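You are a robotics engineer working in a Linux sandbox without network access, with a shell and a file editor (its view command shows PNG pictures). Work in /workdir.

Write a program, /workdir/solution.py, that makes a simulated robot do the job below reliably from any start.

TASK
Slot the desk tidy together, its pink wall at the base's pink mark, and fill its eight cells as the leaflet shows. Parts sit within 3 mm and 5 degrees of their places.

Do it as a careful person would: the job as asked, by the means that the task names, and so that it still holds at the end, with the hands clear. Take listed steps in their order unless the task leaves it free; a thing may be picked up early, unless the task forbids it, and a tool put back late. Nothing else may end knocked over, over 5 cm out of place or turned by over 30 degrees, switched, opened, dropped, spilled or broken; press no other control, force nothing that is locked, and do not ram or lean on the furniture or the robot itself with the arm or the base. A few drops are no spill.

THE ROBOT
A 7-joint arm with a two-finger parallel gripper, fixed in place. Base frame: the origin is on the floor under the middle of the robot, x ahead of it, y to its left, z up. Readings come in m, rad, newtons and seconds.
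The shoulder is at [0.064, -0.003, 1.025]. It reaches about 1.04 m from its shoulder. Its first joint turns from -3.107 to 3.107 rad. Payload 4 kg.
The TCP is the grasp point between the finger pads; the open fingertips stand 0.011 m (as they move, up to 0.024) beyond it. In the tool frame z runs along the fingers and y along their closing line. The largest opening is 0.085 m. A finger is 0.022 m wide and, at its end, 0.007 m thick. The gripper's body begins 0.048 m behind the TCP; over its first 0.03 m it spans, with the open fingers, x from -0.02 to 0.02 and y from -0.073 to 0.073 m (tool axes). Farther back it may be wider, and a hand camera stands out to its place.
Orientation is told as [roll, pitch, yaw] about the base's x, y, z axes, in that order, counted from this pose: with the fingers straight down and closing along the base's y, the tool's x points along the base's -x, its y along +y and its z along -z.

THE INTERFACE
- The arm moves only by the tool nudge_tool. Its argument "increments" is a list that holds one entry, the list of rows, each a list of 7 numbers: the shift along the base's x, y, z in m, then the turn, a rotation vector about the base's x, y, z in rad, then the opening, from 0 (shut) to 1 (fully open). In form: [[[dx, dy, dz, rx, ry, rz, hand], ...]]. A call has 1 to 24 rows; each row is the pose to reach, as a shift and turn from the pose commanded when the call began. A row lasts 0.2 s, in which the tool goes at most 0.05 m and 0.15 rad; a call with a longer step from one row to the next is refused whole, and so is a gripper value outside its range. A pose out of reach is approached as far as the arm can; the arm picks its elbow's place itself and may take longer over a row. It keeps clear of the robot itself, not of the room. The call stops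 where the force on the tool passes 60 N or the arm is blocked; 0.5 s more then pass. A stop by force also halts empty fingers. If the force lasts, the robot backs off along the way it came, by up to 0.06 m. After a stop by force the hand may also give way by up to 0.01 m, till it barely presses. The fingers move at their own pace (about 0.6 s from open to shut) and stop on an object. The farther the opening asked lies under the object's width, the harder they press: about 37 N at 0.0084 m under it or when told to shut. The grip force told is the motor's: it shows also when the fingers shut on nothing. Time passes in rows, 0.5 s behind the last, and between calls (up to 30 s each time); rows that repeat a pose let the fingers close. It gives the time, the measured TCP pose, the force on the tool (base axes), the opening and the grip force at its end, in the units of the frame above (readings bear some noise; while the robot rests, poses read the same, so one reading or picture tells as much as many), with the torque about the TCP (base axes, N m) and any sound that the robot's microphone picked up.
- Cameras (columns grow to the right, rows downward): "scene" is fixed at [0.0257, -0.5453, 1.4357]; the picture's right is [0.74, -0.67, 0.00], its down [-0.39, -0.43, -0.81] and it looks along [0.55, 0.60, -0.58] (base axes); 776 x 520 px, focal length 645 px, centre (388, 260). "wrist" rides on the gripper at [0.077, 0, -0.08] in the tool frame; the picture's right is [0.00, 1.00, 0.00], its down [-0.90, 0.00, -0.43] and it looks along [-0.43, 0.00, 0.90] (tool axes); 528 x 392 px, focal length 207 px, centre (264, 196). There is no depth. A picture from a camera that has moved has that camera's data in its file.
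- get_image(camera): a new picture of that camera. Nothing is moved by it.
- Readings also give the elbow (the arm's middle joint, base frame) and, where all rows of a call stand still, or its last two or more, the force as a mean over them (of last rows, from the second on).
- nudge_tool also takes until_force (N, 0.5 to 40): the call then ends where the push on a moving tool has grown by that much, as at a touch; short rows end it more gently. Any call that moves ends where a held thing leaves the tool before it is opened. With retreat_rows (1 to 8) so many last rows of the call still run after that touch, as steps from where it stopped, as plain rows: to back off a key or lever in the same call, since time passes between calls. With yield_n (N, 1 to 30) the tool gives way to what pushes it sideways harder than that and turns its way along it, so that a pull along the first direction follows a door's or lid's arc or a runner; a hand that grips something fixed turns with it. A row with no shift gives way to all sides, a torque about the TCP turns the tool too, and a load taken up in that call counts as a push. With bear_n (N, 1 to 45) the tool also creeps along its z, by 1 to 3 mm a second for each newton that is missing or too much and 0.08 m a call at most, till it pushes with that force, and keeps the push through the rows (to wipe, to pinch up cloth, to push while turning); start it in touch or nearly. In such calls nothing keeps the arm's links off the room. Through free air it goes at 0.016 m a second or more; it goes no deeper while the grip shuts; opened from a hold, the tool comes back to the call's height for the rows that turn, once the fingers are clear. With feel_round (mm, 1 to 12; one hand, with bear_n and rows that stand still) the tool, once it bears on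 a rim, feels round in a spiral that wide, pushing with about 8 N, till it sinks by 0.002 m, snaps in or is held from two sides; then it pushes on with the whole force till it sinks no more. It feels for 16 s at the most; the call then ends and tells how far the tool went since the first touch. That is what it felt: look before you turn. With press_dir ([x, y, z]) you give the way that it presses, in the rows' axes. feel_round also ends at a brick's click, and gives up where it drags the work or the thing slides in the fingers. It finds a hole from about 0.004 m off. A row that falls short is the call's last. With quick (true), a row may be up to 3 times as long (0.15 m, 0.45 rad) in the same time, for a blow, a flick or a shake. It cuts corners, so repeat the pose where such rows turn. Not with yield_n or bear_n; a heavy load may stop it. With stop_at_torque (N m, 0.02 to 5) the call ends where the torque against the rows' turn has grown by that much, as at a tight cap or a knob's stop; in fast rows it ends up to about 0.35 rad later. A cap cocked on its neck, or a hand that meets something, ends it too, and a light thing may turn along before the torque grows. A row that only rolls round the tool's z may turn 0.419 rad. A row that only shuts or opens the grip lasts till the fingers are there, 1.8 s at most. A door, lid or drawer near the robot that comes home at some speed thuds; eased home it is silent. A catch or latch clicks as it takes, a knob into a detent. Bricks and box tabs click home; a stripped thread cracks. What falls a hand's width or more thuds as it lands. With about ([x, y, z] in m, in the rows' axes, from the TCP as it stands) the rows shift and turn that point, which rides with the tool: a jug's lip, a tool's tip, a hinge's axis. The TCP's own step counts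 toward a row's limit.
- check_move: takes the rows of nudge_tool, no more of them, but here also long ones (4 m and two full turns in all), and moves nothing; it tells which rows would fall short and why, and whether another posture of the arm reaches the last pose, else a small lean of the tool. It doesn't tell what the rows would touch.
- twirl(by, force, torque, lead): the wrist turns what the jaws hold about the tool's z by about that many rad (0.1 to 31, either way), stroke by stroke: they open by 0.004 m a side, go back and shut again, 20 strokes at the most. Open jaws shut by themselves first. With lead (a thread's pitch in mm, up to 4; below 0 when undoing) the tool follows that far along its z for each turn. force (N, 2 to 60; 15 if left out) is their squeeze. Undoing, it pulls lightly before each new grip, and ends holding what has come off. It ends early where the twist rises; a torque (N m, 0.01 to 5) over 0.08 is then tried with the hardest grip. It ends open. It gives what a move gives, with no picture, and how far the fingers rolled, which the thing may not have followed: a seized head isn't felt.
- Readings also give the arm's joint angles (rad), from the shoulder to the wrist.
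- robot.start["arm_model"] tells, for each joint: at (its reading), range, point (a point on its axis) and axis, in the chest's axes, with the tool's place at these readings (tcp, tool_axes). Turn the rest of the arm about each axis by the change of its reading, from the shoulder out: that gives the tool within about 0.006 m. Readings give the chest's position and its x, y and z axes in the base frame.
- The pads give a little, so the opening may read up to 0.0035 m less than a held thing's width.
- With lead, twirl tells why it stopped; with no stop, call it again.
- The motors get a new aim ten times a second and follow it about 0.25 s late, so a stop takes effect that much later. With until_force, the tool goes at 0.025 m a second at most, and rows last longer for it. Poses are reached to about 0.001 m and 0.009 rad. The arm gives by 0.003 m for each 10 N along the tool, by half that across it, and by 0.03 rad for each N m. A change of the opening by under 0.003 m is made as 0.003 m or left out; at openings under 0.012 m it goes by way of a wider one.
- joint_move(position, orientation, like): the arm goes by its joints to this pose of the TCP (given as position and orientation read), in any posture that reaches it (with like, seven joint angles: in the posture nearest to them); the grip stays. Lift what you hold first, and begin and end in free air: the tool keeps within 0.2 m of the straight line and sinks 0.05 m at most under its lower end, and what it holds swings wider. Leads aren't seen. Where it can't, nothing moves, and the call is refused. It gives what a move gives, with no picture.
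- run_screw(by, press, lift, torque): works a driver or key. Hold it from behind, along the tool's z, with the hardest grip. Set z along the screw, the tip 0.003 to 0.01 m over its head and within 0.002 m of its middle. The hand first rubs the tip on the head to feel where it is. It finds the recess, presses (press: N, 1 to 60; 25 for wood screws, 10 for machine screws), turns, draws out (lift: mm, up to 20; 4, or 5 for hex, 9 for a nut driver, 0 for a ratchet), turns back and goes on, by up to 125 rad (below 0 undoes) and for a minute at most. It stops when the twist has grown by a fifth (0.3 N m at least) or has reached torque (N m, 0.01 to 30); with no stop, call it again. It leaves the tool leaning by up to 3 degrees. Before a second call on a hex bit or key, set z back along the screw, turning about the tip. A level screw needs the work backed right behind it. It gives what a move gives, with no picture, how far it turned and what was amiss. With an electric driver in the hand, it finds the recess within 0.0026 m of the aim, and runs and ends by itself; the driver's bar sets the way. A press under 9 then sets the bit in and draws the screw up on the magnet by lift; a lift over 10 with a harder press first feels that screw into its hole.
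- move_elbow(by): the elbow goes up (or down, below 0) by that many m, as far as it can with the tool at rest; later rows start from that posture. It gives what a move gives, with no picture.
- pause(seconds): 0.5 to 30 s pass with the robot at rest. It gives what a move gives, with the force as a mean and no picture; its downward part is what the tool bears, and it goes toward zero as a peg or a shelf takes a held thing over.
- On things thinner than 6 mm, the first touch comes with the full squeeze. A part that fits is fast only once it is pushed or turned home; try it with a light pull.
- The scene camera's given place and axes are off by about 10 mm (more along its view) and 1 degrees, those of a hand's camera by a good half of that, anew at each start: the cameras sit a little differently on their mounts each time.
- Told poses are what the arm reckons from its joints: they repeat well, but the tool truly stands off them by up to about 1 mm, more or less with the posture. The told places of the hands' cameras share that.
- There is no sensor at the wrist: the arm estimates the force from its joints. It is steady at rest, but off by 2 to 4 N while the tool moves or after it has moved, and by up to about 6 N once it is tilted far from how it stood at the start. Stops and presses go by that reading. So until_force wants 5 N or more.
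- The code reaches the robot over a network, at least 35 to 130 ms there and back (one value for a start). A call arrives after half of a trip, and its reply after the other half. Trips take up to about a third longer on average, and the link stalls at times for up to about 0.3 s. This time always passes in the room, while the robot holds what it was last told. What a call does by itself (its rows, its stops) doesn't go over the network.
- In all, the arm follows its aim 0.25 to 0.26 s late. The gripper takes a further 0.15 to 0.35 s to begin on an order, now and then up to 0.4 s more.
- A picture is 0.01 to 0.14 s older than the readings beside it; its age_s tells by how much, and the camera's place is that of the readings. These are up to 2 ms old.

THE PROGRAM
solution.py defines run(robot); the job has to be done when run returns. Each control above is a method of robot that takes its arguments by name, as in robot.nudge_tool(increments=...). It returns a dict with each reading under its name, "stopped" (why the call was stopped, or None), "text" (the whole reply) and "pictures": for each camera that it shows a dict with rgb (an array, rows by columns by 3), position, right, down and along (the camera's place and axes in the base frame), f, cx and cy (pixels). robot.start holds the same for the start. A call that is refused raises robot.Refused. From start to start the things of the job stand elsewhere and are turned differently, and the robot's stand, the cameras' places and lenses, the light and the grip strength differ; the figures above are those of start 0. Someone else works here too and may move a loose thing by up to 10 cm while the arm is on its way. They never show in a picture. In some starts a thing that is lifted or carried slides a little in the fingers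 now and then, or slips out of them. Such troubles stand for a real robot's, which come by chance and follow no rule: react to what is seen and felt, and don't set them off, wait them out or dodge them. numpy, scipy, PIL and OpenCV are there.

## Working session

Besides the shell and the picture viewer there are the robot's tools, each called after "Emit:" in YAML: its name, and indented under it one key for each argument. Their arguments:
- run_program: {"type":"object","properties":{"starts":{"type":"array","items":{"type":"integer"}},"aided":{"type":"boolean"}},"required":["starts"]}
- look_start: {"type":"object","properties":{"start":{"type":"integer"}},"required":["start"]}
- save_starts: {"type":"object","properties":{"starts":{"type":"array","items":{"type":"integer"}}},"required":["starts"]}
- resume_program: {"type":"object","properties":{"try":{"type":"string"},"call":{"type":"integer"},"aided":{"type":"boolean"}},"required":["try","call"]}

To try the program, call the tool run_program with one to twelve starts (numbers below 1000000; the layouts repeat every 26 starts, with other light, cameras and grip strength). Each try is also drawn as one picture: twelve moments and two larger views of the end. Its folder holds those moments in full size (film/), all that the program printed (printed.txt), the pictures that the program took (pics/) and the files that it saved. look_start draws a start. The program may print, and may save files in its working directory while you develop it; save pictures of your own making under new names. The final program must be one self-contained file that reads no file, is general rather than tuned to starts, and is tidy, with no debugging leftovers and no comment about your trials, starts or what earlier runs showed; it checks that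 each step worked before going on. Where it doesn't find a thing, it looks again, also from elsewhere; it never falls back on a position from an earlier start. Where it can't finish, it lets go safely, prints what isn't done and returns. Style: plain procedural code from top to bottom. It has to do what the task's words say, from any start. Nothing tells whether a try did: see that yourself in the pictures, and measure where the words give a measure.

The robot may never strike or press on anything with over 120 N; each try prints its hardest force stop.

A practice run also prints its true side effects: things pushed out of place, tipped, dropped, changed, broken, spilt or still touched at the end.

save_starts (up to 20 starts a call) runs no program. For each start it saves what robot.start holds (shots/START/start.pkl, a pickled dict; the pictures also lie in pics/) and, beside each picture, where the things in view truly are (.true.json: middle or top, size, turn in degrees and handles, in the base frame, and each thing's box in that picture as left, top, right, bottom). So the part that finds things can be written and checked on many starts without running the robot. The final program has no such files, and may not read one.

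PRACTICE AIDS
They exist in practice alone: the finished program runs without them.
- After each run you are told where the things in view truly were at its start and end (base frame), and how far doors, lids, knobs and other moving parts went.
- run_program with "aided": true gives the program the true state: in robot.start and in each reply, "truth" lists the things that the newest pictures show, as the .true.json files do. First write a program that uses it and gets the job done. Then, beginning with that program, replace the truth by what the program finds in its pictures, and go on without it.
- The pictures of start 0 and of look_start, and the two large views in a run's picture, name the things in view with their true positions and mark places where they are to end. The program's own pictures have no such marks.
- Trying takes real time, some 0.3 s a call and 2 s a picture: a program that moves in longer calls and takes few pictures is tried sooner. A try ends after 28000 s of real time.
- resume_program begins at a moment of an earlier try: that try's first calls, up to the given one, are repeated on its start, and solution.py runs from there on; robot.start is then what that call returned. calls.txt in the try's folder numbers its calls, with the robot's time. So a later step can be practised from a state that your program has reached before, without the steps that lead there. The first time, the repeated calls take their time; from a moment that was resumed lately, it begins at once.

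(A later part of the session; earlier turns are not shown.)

```bash
cd /workdir && cat src/a_shapes.py src/b_vision.py
```

```text
"""Slots the desk tidy together and fills it as the leaflet shows, guided by the wrist camera.

Every thing is modelled as a few convex, coloured pieces. The same models serve to find the things in the
pictures and to keep the hand clear of them. Poses are 4 x 4 matrices in m, shapes are given in mm.
"""
import functools
import itertools
from types import SimpleNamespace

import cv2
import numpy as np
from scipy.ndimage import map_coordinates
from scipy.spatial import ConvexHull
from scipy.spatial.transform import Rotation

MM = 0.001
inverse = np.linalg.inv


# ---------------------------------------------------------------- poses

def pose(position=(0, 0, 0), rotation=np.eye(3)):
    matrix = np.eye(4)
    matrix[:3, :3], matrix[:3, 3] = rotation, position
    return matrix


def shift(x, y, z):
    return pose((x, y, z))


def turn(axis, degrees):
    c, s = np.cos(np.radians(degrees)), np.sin(np.radians(degrees))
    i, j = {'x': (1, 2), 'y': (2, 0), 'z': (0, 1)}[axis]
    matrix = np.eye(4)
    matrix[i, i], matrix[i, j], matrix[j, i], matrix[j, j] = c, -s, s, c
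    return matrix


def twist(six):
    """The pose for a shift and a rotation vector."""
    return pose(six[:3], Rotation.from_rotvec(six[3:]).as_matrix())


def untwist(matrix):
    return np.r_[matrix[:3, 3], Rotation.from_matrix(matrix[:3, :3]).as_rotvec()]


def about(point, motion):
    """The motion, made about the point instead of the origin."""
    return pose(point) @ motion @ pose(-point)


def is_near(first, second, distance, angle):
    miss = untwist(inverse(first) @ second)
    return np.linalg.norm(miss[:3]) < distance and np.linalg.norm(miss[3:]) < angle


def apply(matrix, points):
    return points @ matrix[:3, :3].T + matrix[:3, 3]


def unit(vectors):
    return vectors / (np.linalg.norm(vectors, axis=-1, keepdims=True) + 1e-12)


def heading(vector):
    return np.degrees(np.arctan2(vector[1], vector[0]))


def tilt(vector):
    """Degrees between a unit vector and straight up."""
    return np.degrees(np.arccos(np.clip(vector[2], -1, 1)))


def tool_pose(position, spin, lean=0, side=0):
    """Fingers down and the camera towards the heading spin; with lean the fingers point ahead of it."""
    return pose(position) @ turn('z', spin) @ turn('y', -lean) @ turn('x', 180 + side)


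# ---------------------------------------------------------------- shapes

def piece(colour, corners):
    corners = np.array(list(corners), float) * MM
    planes = np.unique(np.round(ConvexHull(corners).equations, 6), axis=0)
    return SimpleNamespace(colour=colour, corners=corners, planes=planes)


def block(colour, x, y, z):
    return piece(colour, itertools.product(x, y, z))


def drum(colour, *rings):
    """A round piece through rings of (radius, height)."""
    angles = np.linspace(0, 2 * np.pi, 24, endpoint=False)
    return piece(colour, [(r * np.cos(a), r * np.sin(a), z) for r, z in rings for a in angles])


def board(colour, outline):
    return piece(colour, [(x, y, z) for x, z in outline for y in (-3, 3)])


def thing(name, kind, colour, pieces, **more):
    corners = np.vstack([p.corners for p in pieces])
    middle = (corners.min(0) + corners.max(0)) / 2
    return SimpleNamespace(name=name, kind=kind, colour=colour, pieces=pieces, corners=corners, middle=middle,
                           radius=np.linalg.norm(corners - middle, axis=1).max(), top=corners[:, 2].max(),
                           planes=np.vstack([p.planes for p in pieces]),
                           firsts=np.cumsum([0] + [len(p.planes) for p in pieces[:-1]]),
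                           hull=piece(colour, corners / MM).planes, is_wall=kind in ('long', 'cross'),
                           pose=None, last_seen=None, seat=None, placed=False, moves=0, seatings=0, doubts=0, **more)


def make_base():
    """Origin in the middle of the top face, the pink mark towards -x."""
    slots = [block('hole', (x - 3.25, x + 3.25), (y - 12.4, y + 12.4), (0, 0.02))
             for x in (-48, 0, 48) for y in (-72, 72)]
    return thing('base', 'base', 'wood', [block('wood', (-68, 68), (-120, 120), (-15, 0)),
                                          block('pink', (-67.5, -60.5), (-30, 30), (0, 0.02))] + slots)


def make_wall(name, kind, colour, outlines, creases, top_edge):
    """The creases are the corners of its outline; the top edge's frame lies on the middle of that edge."""
    return thing(name, kind, colour, [board(colour, outline) for outline in outlines], width=6 * MM,
                 creases=np.array([(x, 0, z) for x, z in creases]) * MM, top_edge=top_edge)


def make_long_wall(colour, height):
    """Origin in the middle of the edge that rests on the base, x along the wall."""
    half = height / 2
    ends = [-108] + [x + side for x in (-96, -48, 0, 48, 96) for side in (-3.35, 3.35)] + [108]
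    strip = [(-108, 0), (108, 0), (108, half), (-108, half)]
    teeth = [[(a, half), (b, half), (b, height - 2.5), (b - 2.5, height), (a + 2.5, height), (a, height - 2.5)]
             for a, b in zip(ends[::2], ends[1::2])]
    tabs = [[(x - 12, 0), (x + 12, 0), (x + 12, -7.5), (x + 10.5, -9), (x - 10.5, -9), (x - 12, -7.5)]
            for x in (-72, 72)]
    creases = [corner for corner in sum(teeth, strip) if corner not in strip[2:]]
    return make_wall(colour + ' wall', 'long', colour, [strip] + teeth + tabs, creases, shift(0, 0, height * MM))


def make_cross_wall(number):
    """Origin in the middle of the lower edge, the tall end towards +x."""
    ends = [-60, -51.35, -44.65, -3.35, 3.35, 44.65, 51.35, 60]
    outlines = [[(a, foot), (b, foot), (b, 52 + b / 4), (a, 52 + a / 4)]
                for a, b, foot in zip(ends, ends[1:], (0, 20, 0, 26, 0, 32, 0))]
    return make_wall(f'cross wall {number}', 'cross', 'white', outlines, [(60, 0), (60, 67), (-60, 37), (-60, 0)],
                     shift(0, 0, 52 * MM) @ turn('y', -14))


def make_box(name, height):
    """Origin in the middle of the foot, as for all items."""
    colour = name.split()[0]
    ends = (0, 0.22 * height, 0.3 * height, height)
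    pieces = [block(c, (-18, 18), (-18, 18), z) for c, z in zip((colour, 'white', colour), zip(ends, ends[1:]))]
    return thing(name, 'box', colour, pieces, width=36 * MM, body=height * MM)


def make_tube(name, width, ends, spout=()):
    """A round item whose bands are by turns white and coloured; the last one is a little wider."""
    colour, r = name.split()[0], width / 2
    pieces = [drum('white', (r - 2, 0), (r - 0.5, 2), (r - 0.5, ends[0]))]
    for band, low, high in zip(itertools.cycle((colour, 'white')), ends, ends[1:]):
        radius = r if high == ends[-1] else r - 0.4
        pieces.append(drum(band, (radius, low), (radius, high)))
    pieces += [drum(colour, *rings) for rings in spout]
    return thing(name, 'tube', colour, pieces, width=width * MM, body=ends[-1] * MM)


def make_items():
    return [make_tube('green bottle', 36, (5.5, 15, 20, 80, 85), [((10.5, 85), (10.5, 102)), ((3.5, 102), (2, 115))]),
            make_box('orange box', 100),
            make_tube('purple tube', 36, (5.5, 15, 20, 75.5, 81, 100)),
            make_box('blue box', 94),
            make_tube('red pot', 36, (5.5, 10.5, 14.5, 49.3, 54.7, 72)),
            make_box('black box', 72),
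            make_tube('yellow pot', 36, (5.5, 10.5, 14.5, 49.3, 54.7, 72)),
            make_tube('teal stick', 33, (5.5, 10.5, 14.5, 45.5, 51, 82))]


def fingertip(opening):
    """How far the fingertips stand beyond the TCP."""
    return np.sqrt(0.0575 ** 2 - (opening / 2 - 0.0057) ** 2) - 0.033


def make_hand(opening):
    """The fingers and the hand in the tool frame, for an opening in m."""
    h, tip = opening / MM / 2, fingertip(opening) / MM
    knuckle = (55.5 + h * 0.153, -64 - h * 0.54)
    pieces = []
    for s in (-1, 1):
        pieces.append(block('hand', (-11, 11), (s * h, s * (h + 7)), (tip - 37.5, tip)))
        pieces.append(block('hand', (-7.5, 7.5), (s * h, s * (h + 13.5)), (tip - 40, tip - 6)))
        pieces.append(piece('hand', [(u, s * (h + y), tip - z) for x, y, z in (
            (7.5, 0, 37), (7.5, 13.5, 37), (13.5, 27, 45), (13.5, 32, 49), (13.5, 32, 58), (13.5, 0, 58))
            for u in (-x, x)]))
        for x, a, b in ((13.5, (h + 25, tip - 52), knuckle), (19.5, (h + 7.5, tip - 45), (13.2, -77.5))):
            pieces.append(piece('hand', [(u, s * (y + dy), z + dz) for u in (-x, x) for y, z in (a, b)
                                         for dy, dz in ((-7, 0), (7, 0), (0, -7), (0, 7))]))
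    pieces.append(block('hand', (-30, 30), (-43, 43), (-90, -60)))
    return thing('hand', 'hand', 'hand', pieces)


@functools.lru_cache
def hand_points(opening):
    """Points all over the fingers, and over the wrist and the camera with some room to spare."""
    bulk = [drum('hand', (48, -80), (55, -130), (55, -340)), block('hand', (-66, -35), (-28, 28), (-133, -67)),
            block('hand', (30, 111), (-30, 30), (-128, -67)), block('hand', (0, 93), (-53, 53), (-178, -122))]
    points = []
    for parts, spacing in ((make_hand(opening).pieces, 4 * MM), (bulk, 14 * MM)):
        lines = np.vstack([np.linspace(a, b, int(np.linalg.norm(b - a) / spacing) + 2)
                           for part in parts for a, b in itertools.combinations(part.corners, 2)])
        points += [np.vstack([part.corners for part in parts]),
                   lines[np.unique(np.round(lines / spacing / 1.5), axis=0, return_index=True)[1]]]
    return np.vstack(points)


def clearance(w, points, obstacles):
    """How far at least the points are from the obstacles, up to 3 cm. Room above table and mat counts more."""
    gap = min(0.03, 2.5 * (points[:, 2].min() - w.table))
    for one in obstacles:
        local = apply(inverse(one.pose), points)
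        near = local[((local > one.corners.min(0) - gap) & (local < one.corners.max(0) + gap)).all(1)]
        if len(near):
            outside = (near @ one.hull[:, :3].T + one.hull[:, 3]).max(1).min()
            gap = min(gap, 2.5 * outside if one.kind == 'mat' else outside)
        if gap < 0:
            break
    return gap


def cast(things, origin, rays):
    """For each unit ray: how far it goes, and the thing and the colour that it meets first."""
    depth = np.full(len(rays), np.inf)
    names, colours = np.full(len(rays), '', object), np.full(len(rays), '', object)
    for one in things:
        centre = apply(one.pose, one.middle) - origin
        near = np.flatnonzero(centre @ centre - (rays @ centre) ** 2 < one.radius ** 2)
        if not len(near):
            continue
        height = one.planes[:, :3] @ apply(inverse(one.pose), origin) + one.planes[:, 3]
        rate = rays[near] @ (one.pose[:3, :3] @ one.planes[:, :3].T) + 1e-12
        crossing = -height / rate
        enter = np.maximum.reduceat(np.where(rate < 0, crossing, 0), one.firsts, axis=1)
        leave = np.minimum.reduceat(np.where(rate > 0, crossing, np.inf), one.firsts, axis=1)
        enter[enter >= leave] = np.inf
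        first, hit = enter.argmin(1), enter.min(1)
        nearer = hit < depth[near]
        depth[near[nearer]], names[near[nearer]] = hit[nearer], one.name
        colours[near[nearer]] = np.array([p.colour for p in one.pieces], object)[first[nearer]]
    return depth, names, colours


# ---------------------------------------------------------------- pictures

MOUNT = shift(0.077, 0, -0.08) @ turn('y', -25.5) @ turn('z', 90)
WOOD = np.array([150., 119., 80.])
# colour: (hue, its tolerance, least saturation)
HUES = {'red': (1, 9, 0.55), 'orange': (22, 6.5, 0.68), 'wood': (33, 6, 0.35), 'yellow': (48, 10, 0.62),
        'green': (118, 26, 0.35), 'teal': (175, 22, 0.35), 'blue': (224, 18, 0.4), 'purple': (278, 22, 0.35),
        'pink': (336, 15, 0.3)}


def ramp(values, low, high):
    return np.clip((values - low) / (high - low), 0, 1)


def make_view(picture, opening):
    """A wrist picture with the tool pose that it was taken from."""
    axes = Rotation.from_matrix(np.column_stack([picture[k] for k in ('right', 'down', 'along')])).as_matrix()
    return SimpleNamespace(rgb=picture['rgb'], f=picture['f'], centre=np.array([picture['cx'], picture['cy']]) - 0.5,
                           told=pose(picture['position'], axes) @ inverse(MOUNT), opening=opening, maps={})


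def tool_of(w, view):
    return pose(-w.offset) @ view.told


def camera_of(w, view):
    return tool_of(w, view) @ w.mount


def to_pixels(view, local):
    """Pixels for points in the camera's frame."""
    return local[..., :2] / np.maximum(local[..., 2:], 1e-3) * view.f + view.centre


def project(w, view, points):
    return to_pixels(view, apply(inverse(camera_of(w, view)), points))


def rays_of(view, camera, pixels):
    return unit(np.column_stack([(pixels - view.centre) / view.f, np.ones(len(pixels))])) @ camera[:3, :3].T


def sample(image, pixels):
    return map_coordinates(image, [pixels[..., 1], pixels[..., 0]], order=1, mode='constant')


def silhouette(w, view, things):
    """A mask, a little too large, of where the things show."""
    mask = np.zeros(view.rgb.shape[:2], np.float32)
    for one in things:
        to_camera = inverse(camera_of(w, view)) @ one.pose
        for part in one.pieces:
            local = apply(to_camera, part.corners)
            if local[:, 2].min() > 0.002:
                cv2.fillConvexPoly(mask, cv2.convexHull(np.round(to_pixels(view, local)).astype(np.int32)), 1)
    return cv2.dilate(mask, np.ones((7, 7), np.uint8))


def shade(w, view, colour):
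    """How much each pixel is of a colour, from 0 to 1; 'free' is what the hand doesn't hide."""
    if colour in view.maps:
        return view.maps[colour]
    if colour == 'free':
        hand = make_hand(view.opening)
        hand.pose = tool_of(w, view)
        result = 1 - silhouette(w, view, [hand])
    elif colour == 'rgb':
        result = view.rgb * w.balance
    elif colour == 'hsv':
        result = cv2.cvtColor(cv2.GaussianBlur(shade(w, view, 'rgb'), (0, 0), 0.6) / 255, cv2.COLOR_RGB2HSV)
    else:
        hue, saturation, value = np.moveaxis(shade(w, view, 'hsv'), 2, 0)
        if colour == 'hole':
            around = cv2.morphologyEx(value, cv2.MORPH_CLOSE, np.ones((27, 27), np.uint8))
            result = ramp(1 - value / (around + 0.01), 0.15, 0.55)
        elif colour == 'white':
            result = ramp(saturation, 0.38, 0.18) * ramp(value, 0.2, 0.35)
        elif colour == 'black':
            result = ramp(saturation, 0.65, 0.5) * ramp(value + 0.28 * saturation, 0.36, 0.28)
        else:
            middle, tolerance, least = HUES[colour]
            off = np.abs((hue - middle + 180) % 360 - 180)
            result = (ramp(off, 1.4 * tolerance, 0.8 * tolerance) * ramp(saturation, least - 0.1, least + 0.05)
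                      * ramp(value, 0.06, 0.12))
    view.maps[colour] = result.astype(np.float32)
    return view.maps[colour]


# ---------------------------------------------------------------- fitting models to pictures

def outline(w, view, group, others):
    """Points on the borders of the group's pieces that should show in the view.
< truncated lines 345-465 >
...[slack_of(30, 30, 10, yaw=10), slack_of(10, 10, 10, 1.5, 1.5, 1.5)]
    for span in spans:
        parts = []
        for view in views:
            points, gradient, offsets, weights = edge_equations(w, view, [base], [], span)
            parts.append((np.hstack([motion_rows(base.pose, points, gradient),
                                     -motion_rows(camera_of(w, view), points, gradient)]), offsets, weights))
        rows, offsets, weights = (np.concatenate(p) for p in zip(*parts))
        step = solve(rows, offsets, weights, total, slack, 0.25 * span)
        total += step
        base.pose, w.mount = frame @ twist(total[:6]), first @ twist(total[6:])
        found = (weights * (np.abs(rows @ step - offsets) < 1.0)).sum() / (len(weights) + 15)
    for view in views:
        view.maps.pop('free', None)
    return found


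def balance_colours(w, views, base):
    """Sets the colour gains so that the base's bare top looks as wood does under white light."""
    spots = apply(base.pose, np.array(list(itertools.product((-0.024, 0, 0.024), (-0.04, -0.02, 0, 0.02, 0.04), [0]))))
    seen = []
    for view in views:
        pixels = project(w, view, spots)
        pixels = pixels[sample(shade(w, view, 'free'), pixels) > 0.99]
        seen.append(np.column_stack([sample(view.rgb[..., k].astype(float), pixels) for k in range(3)]))
        view.maps.clear()
    w.balance = WOOD / np.median(np.vstack(seen), axis=0)


# ---------------------------------------------------------------- searching the table

CELL = 2 * MM
GRID = np.stack(np.meshgrid(np.arange(0.15, 0.95, CELL), np.arange(-0.65, 0.85, CELL), indexing='ij'), -1)


def cells_of(points):
    """The column and row of the table's grid under each point."""
    return np.round((points[:, 1::-1] - GRID[0, 0, ::-1]) / CELL).astype(np.int32)


def layer(w, views, colours, height, known=()):
    """A map of the table at one height: how well the views agree on these colours. Steep views count most."""
    spots = np.dstack([GRID, np.full(GRID.shape[:2], height)]).astype(np.float32)
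    total, count = np.zeros((2,) + GRID.shape[:2], np.float32)
    for view in views:
        camera = camera_of(w, view).astype(np.float32)
        rays = spots - camera[:3, 3]
        pixels = to_pixels(view, rays @ camera[:3, :3]).astype(np.float32)
        free = shade(w, view, 'free') * (1 - silhouette(w, view, known))
        weight = cv2.remap(free, pixels, None, cv2.INTER_LINEAR) * (rays[..., 2] ** 2 / (rays ** 2).sum(2)) ** 4
        total += weight * cv2.remap(sum(shade(w, view, c) for c in colours), pixels, None, cv2.INTER_LINEAR)
        count += weight
    return total / np.maximum(count, 0.003)


def stamp(corners_list, placing, size):
    """The top view of some pieces as a small picture in the table's grid."""
    picture = np.zeros((size * 4, size * 4), np.uint8)
    for corners in corners_list:
        spots = apply(placing, corners)[:, 1::-1] / CELL * 4 + size * 2 - 0.5
        cv2.fillConvexPoly(picture, cv2.convexHull(np.round(spots).astype(np.int32)), 255)
    return cv2.resize(picture, (size, size), interpolation=cv2.INTER_AREA).astype(np.float32) / 255


def propose(evidence, corners_list, rest, yaws, count, gap):
    """The likeliest poses at which a footprint, resting so, fills the evidence and has none from a gap around it."""
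    cells = int(gap / CELL)
    reach = max(np.linalg.norm(apply(rest, c)[:, :2], axis=1).max() for c in corners_list)
    size = 2 * (int(reach / CELL) + cells) + 11
    best, best_yaw = np.full(evidence.shape, -1.0, np.float32), np.zeros(evidence.shape)
    for yaw in yaws:
        inside = stamp(corners_list, turn('z', yaw) @ rest, size)
        grown = cv2.dilate(inside, cv2.getStructuringElement(cv2.MORPH_ELLIPSE, (2 * cells + 1,) * 2))
        around = cv2.dilate(grown, np.ones((7, 7))) - grown
        score = cv2.filter2D(evidence, -1, inside / inside.sum() - around / around.sum())
        best_yaw[score > best] = yaw
        best = np.maximum(best, score)
    found = []
    while len(found) < count and best.max() > 0.12:
        at = np.unravel_index(best.argmax(), best.shape)
        found.append(shift(*GRID[at], 0) @ turn('z', best_yaw[at]) @ rest)
        cv2.fillConvexPoly(best, cv2.convexHull(cells_of(apply(found[-1], np.vstack(corners_list)))), -1)
        cv2.circle(best, (int(at[1]), int(at[0])), 12, -1, -1)
    return found


def find_base(w, views, base, height):
    """Finds the bare base by its six slots and its mark."""
    evidence = layer(w, views, ('hole', 'pink'), height)
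    tried = []
    for guess in propose(evidence, [p.corners for p in base.pieces[1:]], shift(0, 0, height), range(0, 360, 3), 4, 0.002):
        base.pose = guess
        tried.append((fit(w, views, [base], [], slack_of(20, 20, 15, 1, 1, 10)), base.pose))
    found, base.pose = max(tried, key=lambda t: t[0], default=(0, None))
    return found


def guesses(w, views, one, others, count):
    """Poses in which the thing might stand or lie on the table."""
    corners, floor = [p.corners for p in one.pieces], w.table + 3 * MM
    known, mat = [other for other in others if other.kind != 'base'], w.scenery[0]
    margin = 0.01 if one.is_wall else 0.25
    near_mat = (np.abs(GRID - mat.pose[:2, 3]) < mat.corners.max(0)[:2] + margin).all(2).astype(np.float32)

    def evidence(height, widest):
        seen = layer(w, views, [one.colour], height, known)
        return near_mat * cv2.morphologyEx(seen, cv2.MORPH_TOPHAT, np.ones((int(widest / CELL) | 1,) * 2))

    if one.is_wall:
        foot = w.mat - one.corners[:, 2].min()
        seen = evidence(foot + (one.top - 4 * MM if one.kind == 'long' else 0.034), 0.04)
        found = propose(seen, corners, shift(0, 0, foot), range(0, 180, 3), count, 0.006)
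        return found + [p @ turn('z', 180) for p in found if one.kind == 'cross']
    seen = np.minimum(evidence(floor + 0.012, 0.08), evidence(floor + one.body - 0.008, 0.08))
    standing = propose(seen, corners, shift(0, 0, floor), range(0, 90, 15) if one.kind == 'box' else [0], count, 0.01)
    lying = propose(evidence(floor + 0.7 * one.width, 0.08), corners,
                    shift(-one.top / 2, 0, floor + one.width / 2) @ turn('y', 90), range(0, 180, 10), count, 0.01)
    return standing + lying + [p @ shift(0, 0, one.top) @ turn('x', 180) for p in lying]


def coverage(w, views, one, others):
    """How much of the thing's visible surface has its colour, and how many pixels that is judged by.

    A long wall looks much the same all along, so its colour counts against it where it shows beyond its ends.
    """
    region = one
    if one.kind == 'long':
        region = thing('', '', one.colour, [block(one.colour, (-150, 150), (-3, 3), (0, one.top / MM))])
        region.pose = one.pose
    total = count = 0.0
    for view in views:
        pixels, camera = project(w, view, apply(one.pose, region.corners)), camera_of(w, view)
        low, high = np.maximum(pixels.min(0), 0), np.minimum(pixels.max(0), view.rgb.shape[1::-1])
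        if (high - low).min() < 1:
            continue
        step = max(1.5, np.sqrt(np.prod(high - low) / 2500))
        pixels = np.stack(np.meshgrid(*(np.arange(a, b, step) for a, b in zip(low, high))), -1).reshape(-1, 2)
        pixels = pixels[sample(shade(w, view, 'free'), pixels) > 0.99]
        pixels = pixels[cast([region], camera[:3, 3], rays_of(view, camera, pixels))[2] == one.colour]
        _, names, colours = cast([one] + others, camera[:3, 3], rays_of(view, camera, pixels))
        seen = sample(shade(w, view, one.colour), pixels) * step ** 2
        total += seen[names == one.name].sum()
        count += (names == one.name).sum() * step ** 2 + seen[colours != one.colour].sum()
    return total / (count + 1), count


def best_fit(w, views, one, others, starts, slack, spans, frame=None):
    """Fits the thing from each of some poses and leaves it at the best. Gives its rating."""
    tried = []
    for one.pose in starts:
        share = fit(w, views, [one], others, slack, spans, frame)
        tried.append((share * coverage(w, views, one, others)[0], one.pose))
    rating, one.pose = max(tried, key=lambda t: t[0])
    return rating


def squared(one):
    """The nearest pose in which the thing stands upright or lies level."""
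    up = one.pose[2, :3]
    wanted = np.eye(3)[np.abs(up).argmax()] * np.sign(up[np.abs(up).argmax()])
    if one.kind == 'tube' and abs(up[2]) < 0.7:
        wanted = unit(up * (1, 1, 0))
    return one.pose @ about(one.middle, twist(np.r_[0, 0, 0, np.cross(wanted, up)]))


def settle(w, views, one, others, spans=(8, 5, 3, 2)):
    """Fits a thing at rest and rates the result. It is taken to lean only if that fits better."""
    given, square, mat = one.pose, squared(one), w.scenery[0]
    slack = slack_of(6, 6, 1, 0.5, 0.5, 5) if one.is_wall else slack_of(8, 8, 3, 0.2, 0.2, 12)
    rating = best_fit(w, views, one, others, [square], slack, spans)
    if one.is_wall and rating > 0.05:
        starts = [one.pose @ shift(x * MM, 0, 0) for x in (0, -12, 12, -24, 24)]
        rating = best_fit(w, views, one, others, starts, slack, spans[1:])
    level_pose = one.pose
    beyond = (np.abs(apply(one.pose, one.corners) - mat.pose[:3, 3]) - mat.corners.max(0))[:, :2].max(1)
    may_lean = rating > 0.05 and (beyond.min() < 0 < beyond.max() or rating < 0.2)
    if may_lean or tilt(square[:3, :3] @ given[2, :3]) > 3:
        leaning = best_fit(w, views, one, others, [given, level_pose], slack_of(5, 5, 3, 6, 6, 5), spans[1:])
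        rating, one.pose = (leaning, one.pose) if leaning > 1.2 * rating else (rating, level_pose)
    return rating


def nearest_views(w, views, one, count):
    """The views that show the thing from nearest by."""
    corners, middle = apply(one.pose, one.corners), apply(one.pose, one.middle)
    showing = [v for v in views if sample(shade(w, v, 'free'), project(w, v, corners)).mean() > 0.3]
    return sorted(showing, key=lambda v: np.linalg.norm(camera_of(w, v)[:3, 3] - middle))[:count]


def search(w, views, one, others, count):
    """The poses in which the thing may stand or lie on the table, each with its rating."""
    results = []
    for one.pose in guesses(w, views, one, others, count):
        near = nearest_views(w, views, one, 3)
        if near:
            results.append((settle(w, near, one, others), one.pose))
    one.pose = None
    return results


def colour_gauge(w, views, colour, others):
    """A function that tells for points in space how well the views agree that something of this colour is there."""
    solids, maps = others + [one for one in w.scenery if one.kind != 'slope'], []
    for view in views:
        camera, seen = camera_of(w, view), cv2.GaussianBlur(shade(w, view, colour), (0, 0), 1)[::2, ::2]
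        pixels = 2.0 * np.indices(seen.shape)[::-1].reshape(2, -1).T
        depth, _, colours = cast(solids, camera[:3, 3], rays_of(view, camera, pixels))
        colours[np.isinf(depth)] = 'white'
        useless = (colours == colour).reshape(seen.shape) | (shade(w, view, 'free')[::2, ::2] < 1)
        depth = np.where(cv2.dilate(useless.astype(np.uint8), np.ones((3, 3))), -1, depth.reshape(seen.shape))
        maps.append((view, inverse(camera).astype(np.float32), np.pad(seen, 1), np.pad(depth, 1, constant_values=-1)))

    def gauge(points):
        total, count, points = 0.2, 0.7, points.astype(np.float32)
        for view, to_camera, seen, depth in maps:
            local = apply(to_camera, points)
            column, row = np.clip(to_pixels(view, local) / 2 + 1.5, 0, np.array(seen.shape[::-1]) - 1).astype(int).T
            shows = np.linalg.norm(local, axis=1) < depth[row, column] + 0.002
            total, count = total + shows * seen[row, column], count + shows
        return total / count * (points[:, 2] > w.table)

    return gauge


def hunt(w, views, one, others):
    """Like search, but for any pose at all: many trial poses grope their way into the thing's colour."""
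    gauge, random = colour_gauge(w, views, one.colour, others), np.random.default_rng(len(w.offsets))
    points = np.vstack([0.85 * p.corners + 0.15 * p.corners.mean(0) for p in one.pieces if p.colour == one.colour])
    points = points[np.unique(np.round(points / 0.012), axis=0, return_index=True)[1]] - one.middle

    def rate(middles, turns):
        spots = middles[:, None] + points @ turns.as_matrix().transpose(0, 2, 1)
        return gauge(spots.reshape(-1, 3)).reshape(len(middles), -1).mean(1)

    spots = GRID[::3, ::3][(np.abs(GRID[::3, ::3] - w.base.pose[:2, 3]) < (0.28, 0.55)).all(2)]
    spots = np.vstack([np.column_stack([spots, np.full(len(spots), w.mat + z)]) for z in np.arange(0.004, 0.14, 0.01)])
    chances = gauge(spots).astype(float) ** 12
    middles = spots[random.choice(len(spots), 6000, p=chances / chances.sum())]
    turns = Rotation.from_quat(random.normal(size=(len(middles), 4)))
    rates = rate(middles, turns)
    for keep, stride in zip(np.geomspace(600, 60, 90).astype(int), np.geomspace(0.015, 0.0015, 90)):
        best = np.argsort(-rates)[:keep]
        middles, turns, rates = middles[best], turns[best], rates[best]
        steps = random.normal(size=(keep, 6)) * random.uniform(0, stride, (keep, 6))
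        moved, turned = middles + steps[:, :3], turns * Rotation.from_rotvec(steps[:, 3:] / 0.03)
        better = rate(moved, turned) > rates
        middles[better] = moved[better]
        turns = Rotation.from_quat(np.where(better[:, None], turned.as_quat(), turns.as_quat()))
        rates = rate(middles, turns)
    results, tried = [], []
    for k in np.argsort(-rates):
        one.pose = pose(middles[k], turns[k].as_matrix()) @ pose(-one.middle)
        extent = np.r_[middles[k], np.ptp(apply(one.pose, one.corners), axis=0)]
        near = nearest_views(w, views, one, 4)
        if near and len(tried) < 4 and all(np.abs(extent - other).max() > 0.008 for other in tried):
            tried.append(extent)
            flips = [one.pose @ about(one.middle, turn(axis, angle)) for axis, angle in
                     [('x', 0), ('x', 180), ('y', 180), ('z', 180)][:4 if one.kind == 'cross' else 2]]
            best_fit(w, near, one, others, flips, slack_of(6, 6, 6, 10, 10, 10), (10, 6, 4, 3, 2))
            results.append((settle(w, near, one, others), one.pose))
    one.pose = None
    return results


def find_mat(w, views):
    """The middle of the mat that the base lies on, and its depth and length in mm."""
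    wood = layer(w, views, ['wood'], w.mat, [one for one in w.things if one.pose is not None and one.kind != 'base'])
    labels = cv2.connectedComponents(cv2.morphologyEx((wood > 0.5).astype(np.uint8), cv2.MORPH_OPEN, np.ones((9, 9))))[1]
    under_base = tuple(np.round((w.base.pose[:2, 3] - GRID[0, 0]) / CELL).astype(int))
    spots = GRID[labels == labels[under_base]]
    low, high = spots.min(0), spots.max(0)
    return shift(*(low + high) / 2, w.mat), *(high - low) / MM
```

```bash
cd /workdir && sed -n 88,222p src/b_vision.py
```

```text
    return view.maps[colour]


# ---------------------------------------------------------------- fitting models to pictures

def outline(w, view, group, others):
    """Points on the borders of the group's pieces that should show in the view.

    Gives the points, their pixels, the outward directions in the picture and the pieces' colours.
    """
    camera = camera_of(w, view)
    points, ahead, colours = [], [], []
    for one in group:
        to_camera = inverse(camera) @ one.pose
        for part in one.pieces:
            local = apply(to_camera, part.corners)
            if part.colour == 'wood' or local[:, 2].min() < 0.01:
                continue
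            pixels = to_pixels(view, local)
            ring = cv2.convexHull(pixels.astype(np.float32), returnPoints=False).ravel()
            lengths = np.linalg.norm(pixels[np.roll(ring, -1)] - pixels[ring], axis=1)
            marks = np.r_[0, np.cumsum(lengths)]
            along = np.linspace(0, marks[-1], int(np.clip(marks[-1] / 3, 8, 120)), endpoint=False) + 0.5
            edge = np.clip(np.searchsorted(marks, along) - 1, 0, len(ring) - 1)
            a, b = part.corners[ring[edge]], part.corners[np.roll(ring, -1)[edge]]
            spot = a + (b - a) * np.clip((along - marks[edge]) / (lengths[edge] + 1e-9), 0, 1)[:, None]
            points.append(apply(one.pose, spot))
            ahead.append(apply(one.pose, spot + unit(b - a) * 1e-4))
            colours += [part.colour] * len(spot)
    if not points:
        return np.zeros((0, 3)), np.zeros((0, 2)), np.zeros((0, 2)), np.zeros(0, object)
    points, colours = np.vstack(points), np.array(colours, object)
    pixels = project(w, view, points)
    normals = unit(project(w, view, np.vstack(ahead)) - pixels) @ np.array([[0, -1], [1, 0]])
    free = shade(w, view, 'free')
    keep = np.flatnonzero(np.minimum(sample(free, pixels + 3 * normals), sample(free, pixels - 3 * normals)) > 0.99)
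    points, pixels, normals, colours = points[keep], pixels[keep], normals[keep], colours[keep]
    scene, origin = group + others, camera[:3, 3]
    depth, _, inside = cast(scene, origin, rays_of(view, camera, pixels - 0.3 * normals))
    beyond, _, outside = cast(scene, origin, rays_of(view, camera, pixels + 2 * normals))
    reach = np.linalg.norm(points - origin, axis=1)
    keep = (inside == colours) & (outside != colours) & (depth > reach - 0.006) & (beyond > reach - 0.012)
    return points[keep], pixels[keep], normals[keep], colours[keep]


def find_edges(w, view, pixels, normals, colours, span):
    """Looks across each border for the step from its colour to another. Gives the offsets and the steps' sizes."""
    steps = np.arange(-span - 3, span + 3.01, 0.5)
    track = pixels[:, None] + steps[None, :, None] * normals[:, None]
    rgb = shade(w, view, 'rgb')
    profile = np.stack([sample(rgb[..., k], track) for k in range(3)], -1)
    match = np.zeros(track.shape[:2])
    for colour in set(colours):
        match[colours == colour] = sample(shade(w, view, colour), track[colours == colour])
    free = sample(shade(w, view, 'free'), track) > 0.99
    slope = np.linalg.norm(profile[:, 5:-3] - profile[:, 3:-5], axis=2)
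    drop = np.clip(match[:, :-8] - match[:, 8:], 0, 1) * free[:, :-8] * free[:, 8:]
    steps = steps[4:-4]
    merit = np.minimum(slope, 25 + 0.1 * slope) * drop * np.exp(-0.5 * (steps / (span + 1)) ** 2)
    rows, best = np.arange(len(pixels)), merit.argmax(1)
    close = np.abs(steps[None] - steps[best][:, None]) <= 1.0
    best = (slope * close).argmax(1)
    close = np.abs(steps[None] - steps[best][:, None]) <= 1.5
    weight = np.clip(slope - 0.6 * slope[rows, best][:, None], 0, None) * close + 1e-9
    return (weight * steps).sum(1) / weight.sum(1), drop[rows, best] * ramp(slope[rows, best], 4, 10)


def edge_equations(w, view, group, others, span):
    """Per border point: the point, how its pixel moves outwards as it moves, the offset found and its weight."""
    points, pixels, normals, colours = outline(w, view, group, others)
    if not len(points):
        return points, points, np.zeros(0), np.zeros(0)
    offsets, sizes = find_edges(w, view, pixels, normals, colours, span)
    camera = camera_of(w, view)
    local = apply(inverse(camera), points)
    inwards = -(normals * local[:, :2]).sum(1) / local[:, 2]
    gradient = np.column_stack([normals, inwards]) * (view.f / local[:, 2:]) @ camera[:3, :3].T
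    return points, gradient, offsets, ramp(sizes, 0.2, 0.5)


def motion_rows(frame, points, gradient):
    """How the pixels move with a twist of the points in this frame."""
    local, along = apply(inverse(frame), points), gradient @ frame[:3, :3]
    return np.hstack([along, np.cross(local, along)])


def solve(rows, offsets, weights, drift, slack, scale):
    """Robust least squares step. The unknowns have drifted from where they are expected within their slack."""
    step = np.zeros(len(slack))
    for width in (4 * scale, 2 * scale, scale, scale, scale):
        robust = weights / (1 + ((rows @ step - offsets) / width) ** 2)
        scaled = rows * slack
        step = slack * np.linalg.solve(scaled.T @ (scaled * robust[:, None]) + np.eye(len(slack)),
                                       scaled.T @ (robust * offsets) - drift / slack)
    return step


def slack_of(x=0.0, y=0.0, z=0.0, roll=0.0, pitch=0.0, yaw=0.0):
    """How far a fit may expect to move, in mm and degrees."""
    return np.r_[np.array([x, y, z]) * MM, np.radians([roll, pitch, yaw])] + 1e-7


def fit(w, views, group, others, slack, spans=(6, 4, 3, 2), frame=None):
    """Moves the group as one body onto the edges in the views. Gives the share of its borders that is found.

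    In that share the few borders that alone tell of some way of moving count for more.
    """
    frame = pose(apply(group[0].pose, group[0].middle)) if frame is None else frame
    starts, total = [one.pose for one in group], np.eye(4)
    for span in spans:
        parts = [edge_equations(w, view, group, others, span) for view in views]
        points, gradient, offsets, weights = (np.concatenate(p) for p in zip(*parts))
        if weights.sum() < 8:
            return 0.0
        rows = motion_rows(frame @ total, points, gradient)
        step = solve(rows, offsets, 0.2 * weights, untwist(total), slack, 0.25 * span)
        total = total @ twist(step)
        for one, start in zip(group, starts):
            one.pose = frame @ total @ inverse(frame) @ start
    leverage = (rows @ inverse(rows.T @ rows + np.diag(slack_of(1, 1, 1, 1, 1, 1) ** -2)) * rows).sum(1)
    found = weights * (np.abs(rows @ step - offsets) < 1.0)
    return np.average(found, weights=leverage) * len(found) / (len(found) + 15)


def calibrate(w, views, base, spans):
    """Fits the camera's place on the hand together with the base's pose. Gives the share of borders found."""
    frame, first, total, found = base.pose, w.mount, np.zeros(12), 0.0
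    slack = np.r_[slack_of(30, 30, 10, yaw=10), slack_of(10, 10, 10, 1.5, 1.5, 1.5)]
    for span in spans:
        parts = []
        for view in views:
            points, gradient, offsets, weights = edge_equations(w, view, [base], [], span)
            parts.append((np.hstack([motion_rows(base.pose, points, gradient),
                                     -motion_rows(camera_of(w, view), points, gradient)]), offsets, weights))
        rows, offsets, weights = (np.concatenate(p) for p in zip(*parts))
```

```bash
cd /workdir && cat src/c_plan.py src/d_motion.py
```

```text
# ---------------------------------------------------------------- planning grips

SHOULDER, UPPER_ARM, FOREARM, WRIST = np.array([0.06, 0, 1.025]), 0.4208, 0.3143, 0.31
LONGEST_SPAN = 0.728
FULL_OPENING = 0.085
TALLEST = 0.115


def wrist_of(tool):
    return tool[:3, 3] - WRIST * tool[:3, 2] - SHOULDER


def to_numbers(tool):
    """Position, swing from upright, and the spin counted so that it never passes the last joint's stop."""
    swing = unit(np.cross((0, 0, -1), tool[:3, 2])) * np.radians(tilt(-tool[:3, 2]))
    spin, bearing = heading(Rotation.from_rotvec(-swing).apply(tool[:3, 0])), heading(wrist_of(tool))
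    return np.r_[tool[:3, 3], swing[:2], np.radians(bearing + (spin - bearing + 180) % 360 - 180)]


def from_numbers(numbers):
    return twist(np.r_[numbers[:5], 0]) @ tool_pose((0, 0, 0), np.degrees(numbers[5]))


def strain(tool):
    """How awkward the pose is for the arm with its elbow up; infinite if out of reach."""
    wrist = wrist_of(tool)
    span = np.linalg.norm(wrist)
    if not 0.275 < span <= LONGEST_SPAN or wrist[0] < 0.1:
        return np.inf
    across = unit(np.cross((0, 0, 1), wrist))
    dip = np.arccos((FOREARM ** 2 + span ** 2 - UPPER_ARM ** 2) / (2 * FOREARM * span))
    forearm = unit(wrist) * np.cos(dip) + np.cross(across, unit(wrist)) * np.sin(dip)
    bend = np.degrees(np.arccos(forearm @ tool[:3, 2]))
    hinge = unit(np.cross(forearm, tool[:3, 2]))
    roll = abs(np.degrees(np.arctan2(hinge @ tool[:3, 0], -hinge @ tool[:3, 1])))
    spin = abs(np.degrees(to_numbers(tool)[5]) - heading(wrist))
    if not 18 < bend < 110 or max(roll, spin) > 150 or hinge @ across < -0.55:
        return np.inf
    return (roll / 150) ** 2 + ramp(span, 0.7, LONGEST_SPAN) + ramp(span, 0.32, 0.275) + ramp(bend, 30, 18)


def drawn_in(tool):
    """The pose, shifted towards the robot if the arm is too short for it."""
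    wrist = wrist_of(tool)
    excess = np.linalg.norm(wrist[:2]) - np.sqrt(LONGEST_SPAN ** 2 - wrist[2] ** 2) + 1e-6
    return shift(*(-max(excess, 0) * unit(wrist[:2])), 0) @ tool


def known(w, *without):
    return [one for one in w.things if one.pose is not None and not any(one is o for o in without)]


def next_part(w):
    return next((one for one in w.things if not one.placed), None)


def ceiling(w):
    """The height above which the hand and its load pass over everything."""
    tops = [apply(one.pose, one.corners)[:, 2].max() for one in known(w, w.held)]
    return max([w.mat + TALLEST] + tops) + 0.014


def lowest(tool, load):
    """The lowest point of the hand and of the load, which is given in the tool's frame."""
    return apply(tool, np.vstack([hand_points(0.02), load]))[:, 2].min()


def raised(w, tool, load=np.zeros((0, 3))):
    return drawn_in(shift(0, 0, max(0, ceiling(w) - lowest(tool, load))) @ tool)


def standing(one):
    return tilt(one.pose[:3, 2]) < 30


def turns_of(one):
    """The turns about its upright that leave the thing looking the same."""
    return [turn('z', a) for a in range(0, 360, {'tube': 5, 'box': 90, 'long': 180, 'cross': 360}[one.kind])]


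def level(one):
    """Rolls the model of a lying tube about its axis so that its y is level."""
    if one.kind == 'tube' and not standing(one):
        one.pose = one.pose @ turn('z', heading(one.pose[2, :2]))


def make_grip(cost, tool, width, room=0.02, tipped=np.eye(4)):
    """A way to hold a thing. The tool's pose is in the thing's frame; the closing fingers may tip the thing first."""
    return SimpleNamespace(cost=cost, tool=tool, reach=tipped @ tool, width=width,
                           opening=min(round(width + room, 3), FULL_OPENING))


def upright_grips(one):
    """Grips from above, with which the thing can be put in its place."""
    if one.kind == 'long':
        return [make_grip((x / 24) ** 2 + lean / 40 + (27 - depth) / 12,
                          tool_pose((x * MM, 0, one.top + (24.5 - depth - lean / 20) * MM), 0, lean), one.width)
                for x in (0, -24, 24, -48) for lean in (0, 15, 30, 40, 50) for depth in (27, 19)]
    if one.kind == 'cross':
        return [make_grip(abs(x - 20) / 40 + lean / 20,
                          tool_pose((x * MM, 0, (51 + x / 4) * MM), spin, lean), one.width)
                for x in (18, 21, 24, 27, -24) for spin in (0, 180) for lean in (0, 10, 17, 24, 30)]
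    back = shift(0, 0, 8 * MM - fingertip(one.width))
    return [make_grip((32 - depth) / 12 + abs(lean) / 12 + (0.02 - room) * 250,
                      tool_pose((0, 0, one.body - (depth - 8) * MM), 0, lean) @ back, one.width, room)
            for depth in (32, 27, 22, 18, 15) for lean in (0, 12, -12, 24, -24) for room in (0.02, 0.008)]


def side_grips(one, leans):
    """Grips on an item that lies."""
    return [make_grip(k / 4 + (14 - depth) / 6 + abs(share - 0.6) * 3,
                      tool_pose((0, 0, share * one.body), 0, lean) @ shift(0, 0, depth * MM - fingertip(one.width)),
                      one.width)
            for k, lean in enumerate(leans) for depth in (13, 9, 6) for share in (0.65, 0.5, 0.8)]


def edge_grips(one, places=(0, 24, -24, 44, -44), leans=(0, 30), angles=(0, 20, -20, 45, -45)):
    """Grips on the top edge of a wall that leans, or lies with room for a finger under that edge."""
    grips = []
    for x, spin, lean, angle in itertools.product(places, (0, 180), leans, angles):
        hinge = one.top_edge @ shift(x * MM, 0, -7 * MM)
        tool = hinge @ tool_pose((0, 0, -7 * MM), spin, lean) @ shift(0, 0, -fingertip(one.width))
        grips.append(make_grip(abs(x) / 50 + lean / 30 + abs(angle) / 30, tool, one.width, 0.02 + abs(angle) / 7500,
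                               hinge @ turn('x', angle) @ inverse(hinge)))
    return grips


def span_grips(one):
    """Grips across a wall that lies flat, with one fingertip at its top edge and one at its lower edge."""
    grips, slope = [], np.degrees(np.arcsin(one.top_edge[2, 0]))
    for x, face, spin, room in itertools.product((0, 24, -24, 44, -44), (90, -90), (0, 180), (0.02, 0.01)):
        height, width = (apply(one.top_edge, np.array([(x + side) * MM, 0, 0]))[2] for side in (0, 11))
        middle = shift(x * MM, 0, height / 2) @ turn('y', -slope / 2) @ turn('x', face)
        tool = middle @ tool_pose((0, 0, -2.5 * MM), spin) @ shift(0, 0, -fingertip(width))
        grips.append(make_grip(abs(x) / 30 + (0.02 - room) * 200, tool, width, room))
    return grips


def slight_opening(one):
    return round(one.width + (0.01 if one.is_wall else 0.005), 3)


def best_station(w, one, poses, tool, opening, obstacles, wanted):
    """Of some poses of the thing, each with a cost, the one that suits this pose of the tool best: (cost, pose)."""
    best, load = (np.inf, None), apply(inverse(tool), one.corners)
    usable = [(cost + 3 * abs((p @ tool)[2, 1]) + strain(p @ tool), p) for cost, p in poses
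              if abs((p @ tool)[2, 1]) < 0.8 and (p @ tool)[2, 2] < -0.45]
    for cost, p in sorted(usable, key=lambda u: u[0]):
        if cost >= best[0]:
            break
        gap = clearance(w, apply(p @ tool, hand_points(opening)), obstacles)
        if gap > 0.3 * wanted:
            cost += 4 * ramp(gap, wanted, 0.3 * wanted) ** 2 + strain(shift(0, 0, 0.04) @ p @ tool) / 2
            cost += strain(raised(w, p @ tool, load)) / 2
            best = min(best, (cost, p), key=lambda b: b[0])
    return best


def plan(w, one, grips, goals, without=(), seating=False):
    """The best way to take the thing to one of the goals, or None."""
    level(one)
    obstacles, least, way = known(w, one, *without) + w.scenery, np.inf, None
    starts = [(0, one.pose @ t) for t in turns_of(one)]
    for grip in sorted(grips, key=lambda g: g.cost):
        if grip.cost >= least or not goals:
            break
        effort, start = best_station(w, one, starts, grip.reach, grip.opening, obstacles, 0.009)
        if grip.cost + effort < least:
            opening, wanted = (slight_opening(one), 0.005) if seating else (grip.opening, 0.012)
            more, goal = best_station(w, one, goals, grip.tool, opening, obstacles, wanted)
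            if grip.cost + effort + more < least:
                least = grip.cost + effort + more
                way = SimpleNamespace(start=start, grip=grip, goal=goal, seating=seating)
    return way


def seats_of(w, one):
    return [(0, w.base.pose @ one.seat @ t) for t in turns_of(one)]


def footprints(things):
    """A map of the table that is 0 under the things and 1 elsewhere."""
    bare = np.ones(GRID.shape[:2], np.uint8)
    for one in things:
        cv2.fillConvexPoly(bare, cv2.convexHull(cells_of(apply(one.pose, one.corners))), 0)
    return bare


def mat_places(w, one, rest):
    """Poses, each with a cost, in which the thing has room on the mat when it rests so."""
    others = known(w, one) + w.scenery[2:]
    waiting = [o for o in known(w, one) if o is next_part(w) or (o.is_wall and not o.placed)]
    room, spare = (cv2.distanceTransform(footprints(group), cv2.DIST_L2, 5) * CELL for group in (others, waiting))
    room = np.minimum(room, spare - 0.02) * cv2.erode(1 - footprints(w.scenery[:1]), np.ones((9, 9)))
    rest = rest @ pose(-one.middle)
    rest, places = shift(0, 0, w.mat - apply(rest, one.corners)[:, 2].min()) @ rest, []
    for yaw in range(0, 360, 30):
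        shape = stamp([one.corners], turn('z', yaw) @ rest, 2 * int(one.radius / CELL) + 3) > 0
        gaps = cv2.erode(room, shape.astype(np.uint8))[::14, ::14]
        for spot, gap in zip(GRID[::14, ::14][gaps > 0.015], gaps[gaps > 0.015]):
            cost = 3 * ramp(gap, 0.07, 0.015) + 2 * np.linalg.norm(spot - one.pose[:2, 3])
            places.append((cost, shift(*spot, 0) @ turn('z', yaw) @ rest))
    return places


def rack_places(w, one):
    """Poses, each with a cost, in which a wall lies flat on top of a rack."""
    balance, places = np.array([0.004 if one.kind == 'cross' else 0, 0, 0.46 * one.top_edge[2, 3] - 0.003]), []
    for rack, yaw, face in itertools.product(w.scenery[2:], range(0, 360, 30), (90, -90)):
        place = rack.pose @ shift(0, 0, rack.top + one.width / 2) @ turn('z', yaw) @ turn('x', face) @ pose(-balance)
        if clearance(w, apply(place, one.corners), known(w, one)) > 0.008:
            places.append((np.linalg.norm(place[:3, 3] - one.pose[:3, 3]) + yaw % 180 / 180, place))
    return places


def plan_stand(w, one, without=()):
    """A plan to set the thing upright on the bare mat."""
    if one.is_wall:
        grips = edge_grips(one)
    else:
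        grips = upright_grips(one) if standing(one) else side_grips(one, (-45, -55, -37))
    return plan(w, one, grips, mat_places(w, one, np.eye(4)), without)


def plan_lay(w, one, without=()):
    """A plan to lay the thing where it can be taken to be set upright: an item on the mat, a wall on a rack."""
    if one.is_wall:
        grips, places, next_grips = span_grips(one), rack_places(w, one), edge_grips(one, [0], [0], (45, -45))
    else:
        grips = side_grips(one, (90, -90, 105, -105, 75, -75, 120, -120))
        places = [(cost, p @ turn('z', a)) for cost, p in mat_places(w, one, turn('y', 90)) for a in (0, 180)]
        next_grips = [SimpleNamespace(reach=turn('z', a) @ g.reach, opening=g.opening)
                      for g in side_grips(one, [-45])[3:4] for a in (0, 180)]
    obstacles = known(w, one, *without) + w.scenery[1:]
    goals = [(min(best_station(w, one, [place], g.reach, g.opening, obstacles, 0.012)[0] for g in next_grips), place[1])
             for place in places]
    return plan(w, one, grips, [goal for goal in goals if goal[0] < np.inf], without)


def plan_step(w, one, without=()):
    """The next move that brings the thing nearer to its seat, or None."""
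    if not standing(one):
        return plan_stand(w, one, without) or plan_lay(w, one, without)
    way = plan(w, one, upright_grips(one), seats_of(w, one), without, seating=True)
    return way or (None if one.is_wall else plan_stand(w, one, without))


def in_the_way(w, one):
    """The loose items that may keep the hand from the thing, the likeliest first."""
    loose = [o for o in known(w, one) if not o.is_wall and not o.placed]
    loose.sort(key=lambda o: clearance(w, apply(o.pose, o.middle)[None], [one])
               + 0.1 * np.linalg.norm(o.pose[:3, 3] - one.pose[:3, 3]))
    yield from (other for other in loose[:4] if plan_step(w, one, [other]))
    yield from sorted(loose[:5], key=lambda o: o.moves)


# ---------------------------------------------------------------- moving

HOME = tool_pose((0.52, 0.1, 1.08), 0)
ELBOW_UP = [0.2, 0.5, 0, 1.3, 0, 1.3, 0]
FINGERS_DOWN = np.diag([-1, 1, -1])


class Setback(Exception):
    """A step didn't work; the message says how."""


def measured(w):
    return pose(w.reply['position'], Rotation.from_euler('xyz', w.reply['orientation']).as_matrix() @ FINGERS_DOWN)


def between(start, end, step):
    """The poses from one to the other, at most a row apart."""
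    a, b = to_numbers(start), to_numbers(end)
    count = int(max(np.linalg.norm(b[:3] - a[:3]) / step, np.linalg.norm(b[3:] - a[3:]) / 0.12)) + 1
    return [from_numbers(a + (b - a) * k / count) for k in range(1, count + 1)]


def rows_for(w, poses):
    return [[[*map(float, p[:3, 3] - w.aim[:3, 3]), *map(float, untwist(p @ inverse(w.aim))[3:]),
              float(w.opening / FULL_OPENING)] for p in poses]]


def forget(one):
    one.last_seen, one.pose, one.placed = one.pose, None, False


def check_grip(w):
    if w.held and w.reply['grip_width'] < w.way.grip.width - 0.004:
        lost, w.held = w.held, None
        lost.pose = measured(w) @ inverse(w.grip)
        forget(lost)
        raise Setback(f'the {lost.name} slipped out of the fingers')


def drive(w, waypoints, touch=None, step=0.035):
    """Goes through the poses in straight lines, until a touch of so many N. Tells whether it got there."""
    poses = [p for a, b in zip([w.aim] + waypoints, waypoints) for p in between(a, b, step)]
    guard = {'until_force': touch} if touch else {}
    for k in range(0, len(poses), 22):
        batch = poses[k:k + 22]
        w.reply = w.robot.nudge_tool(increments=rows_for(w, batch + batch[-1:]), **guard)
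        arrived = not w.reply['stopped'] and is_near(batch[-1], measured(w), 0.02, 0.08)
        w.aim = batch[-1] if arrived else measured(w)
        check_grip(w)
        if not arrived:
            return False
    return True


def move(w, waypoints, touch=None):
    """A move through free air. What it misses of the last pose is made up for."""
    arrived = drive(w, waypoints, touch)
    if arrived and not is_near(waypoints[-1], measured(w), 0.0015, 0.015):
        w.aim = measured(w)
        arrived = drive(w, waypoints[-1:], touch)
    if not arrived:
        raise Setback('the arm stopped short')
    w.aim = w.aim @ twist(0.3 * untwist(inverse(w.aim) @ measured(w)))


def set_opening(w, opening, expected=None):
    """Moves the fingers and waits for them. Tells whether they came to the expected width."""
    w.opening = opening
    for _ in range(3):
        w.reply = w.robot.nudge_tool(increments=rows_for(w, [w.aim] * 2))
        if abs(w.reply['grip_width'] - (expected or opening)) < 0.003:
            return True
    return False


def swing_home(w):
    """Goes by the joints, high above the table, into the posture with the elbow up."""
    w.reply = w.robot.joint_move(position=HOME[:3, 3].tolist(), like=ELBOW_UP,
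                                 orientation=Rotation.from_matrix(HOME[:3, :3] @ FINGERS_DOWN).as_euler('xyz').tolist())
    w.aim = measured(w)


def load_of(w):
    """The held thing's corners in the tool's frame."""
    return apply(inverse(w.grip), w.held.corners) if w.held else np.zeros((0, 3))


def upright_path(w, tool, more=0.0):
    """From the pose straight up until the hand and its load are above everything."""
    rise = raised(w, tool, load_of(w))[2, 3] - tool[2, 3] + more
    return [drawn_in(shift(0, 0, z) @ tool) for z in np.linspace(0, rise, int(rise / 0.03) + 2)]


def travel(w, goal):
    """Goes up, across above everything, and down to the pose."""
    up, down = upright_path(w, w.aim), upright_path(w, goal)[::-1]
    across = [raised(w, p, load_of(w)) for p in between(up[-1], down[0], 0.034)]
    move(w, up[1:] + across + down[1:])


def hover(w, tool):
    """Goes to where the hand and its load are above everything, straight over the pose."""
    travel(w, raised(w, tool, load_of(w)))


def look(w):
    view = make_view(w.robot.get_image(camera='wrist')['pictures']['wrist'], w.reply['grip_width'])
    w.offsets.append(view.told[:3, 3] - w.reply['position'])
    if w.held:
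        w.held.pose = tool_of(w, view) @ inverse(w.grip)
    return view
```

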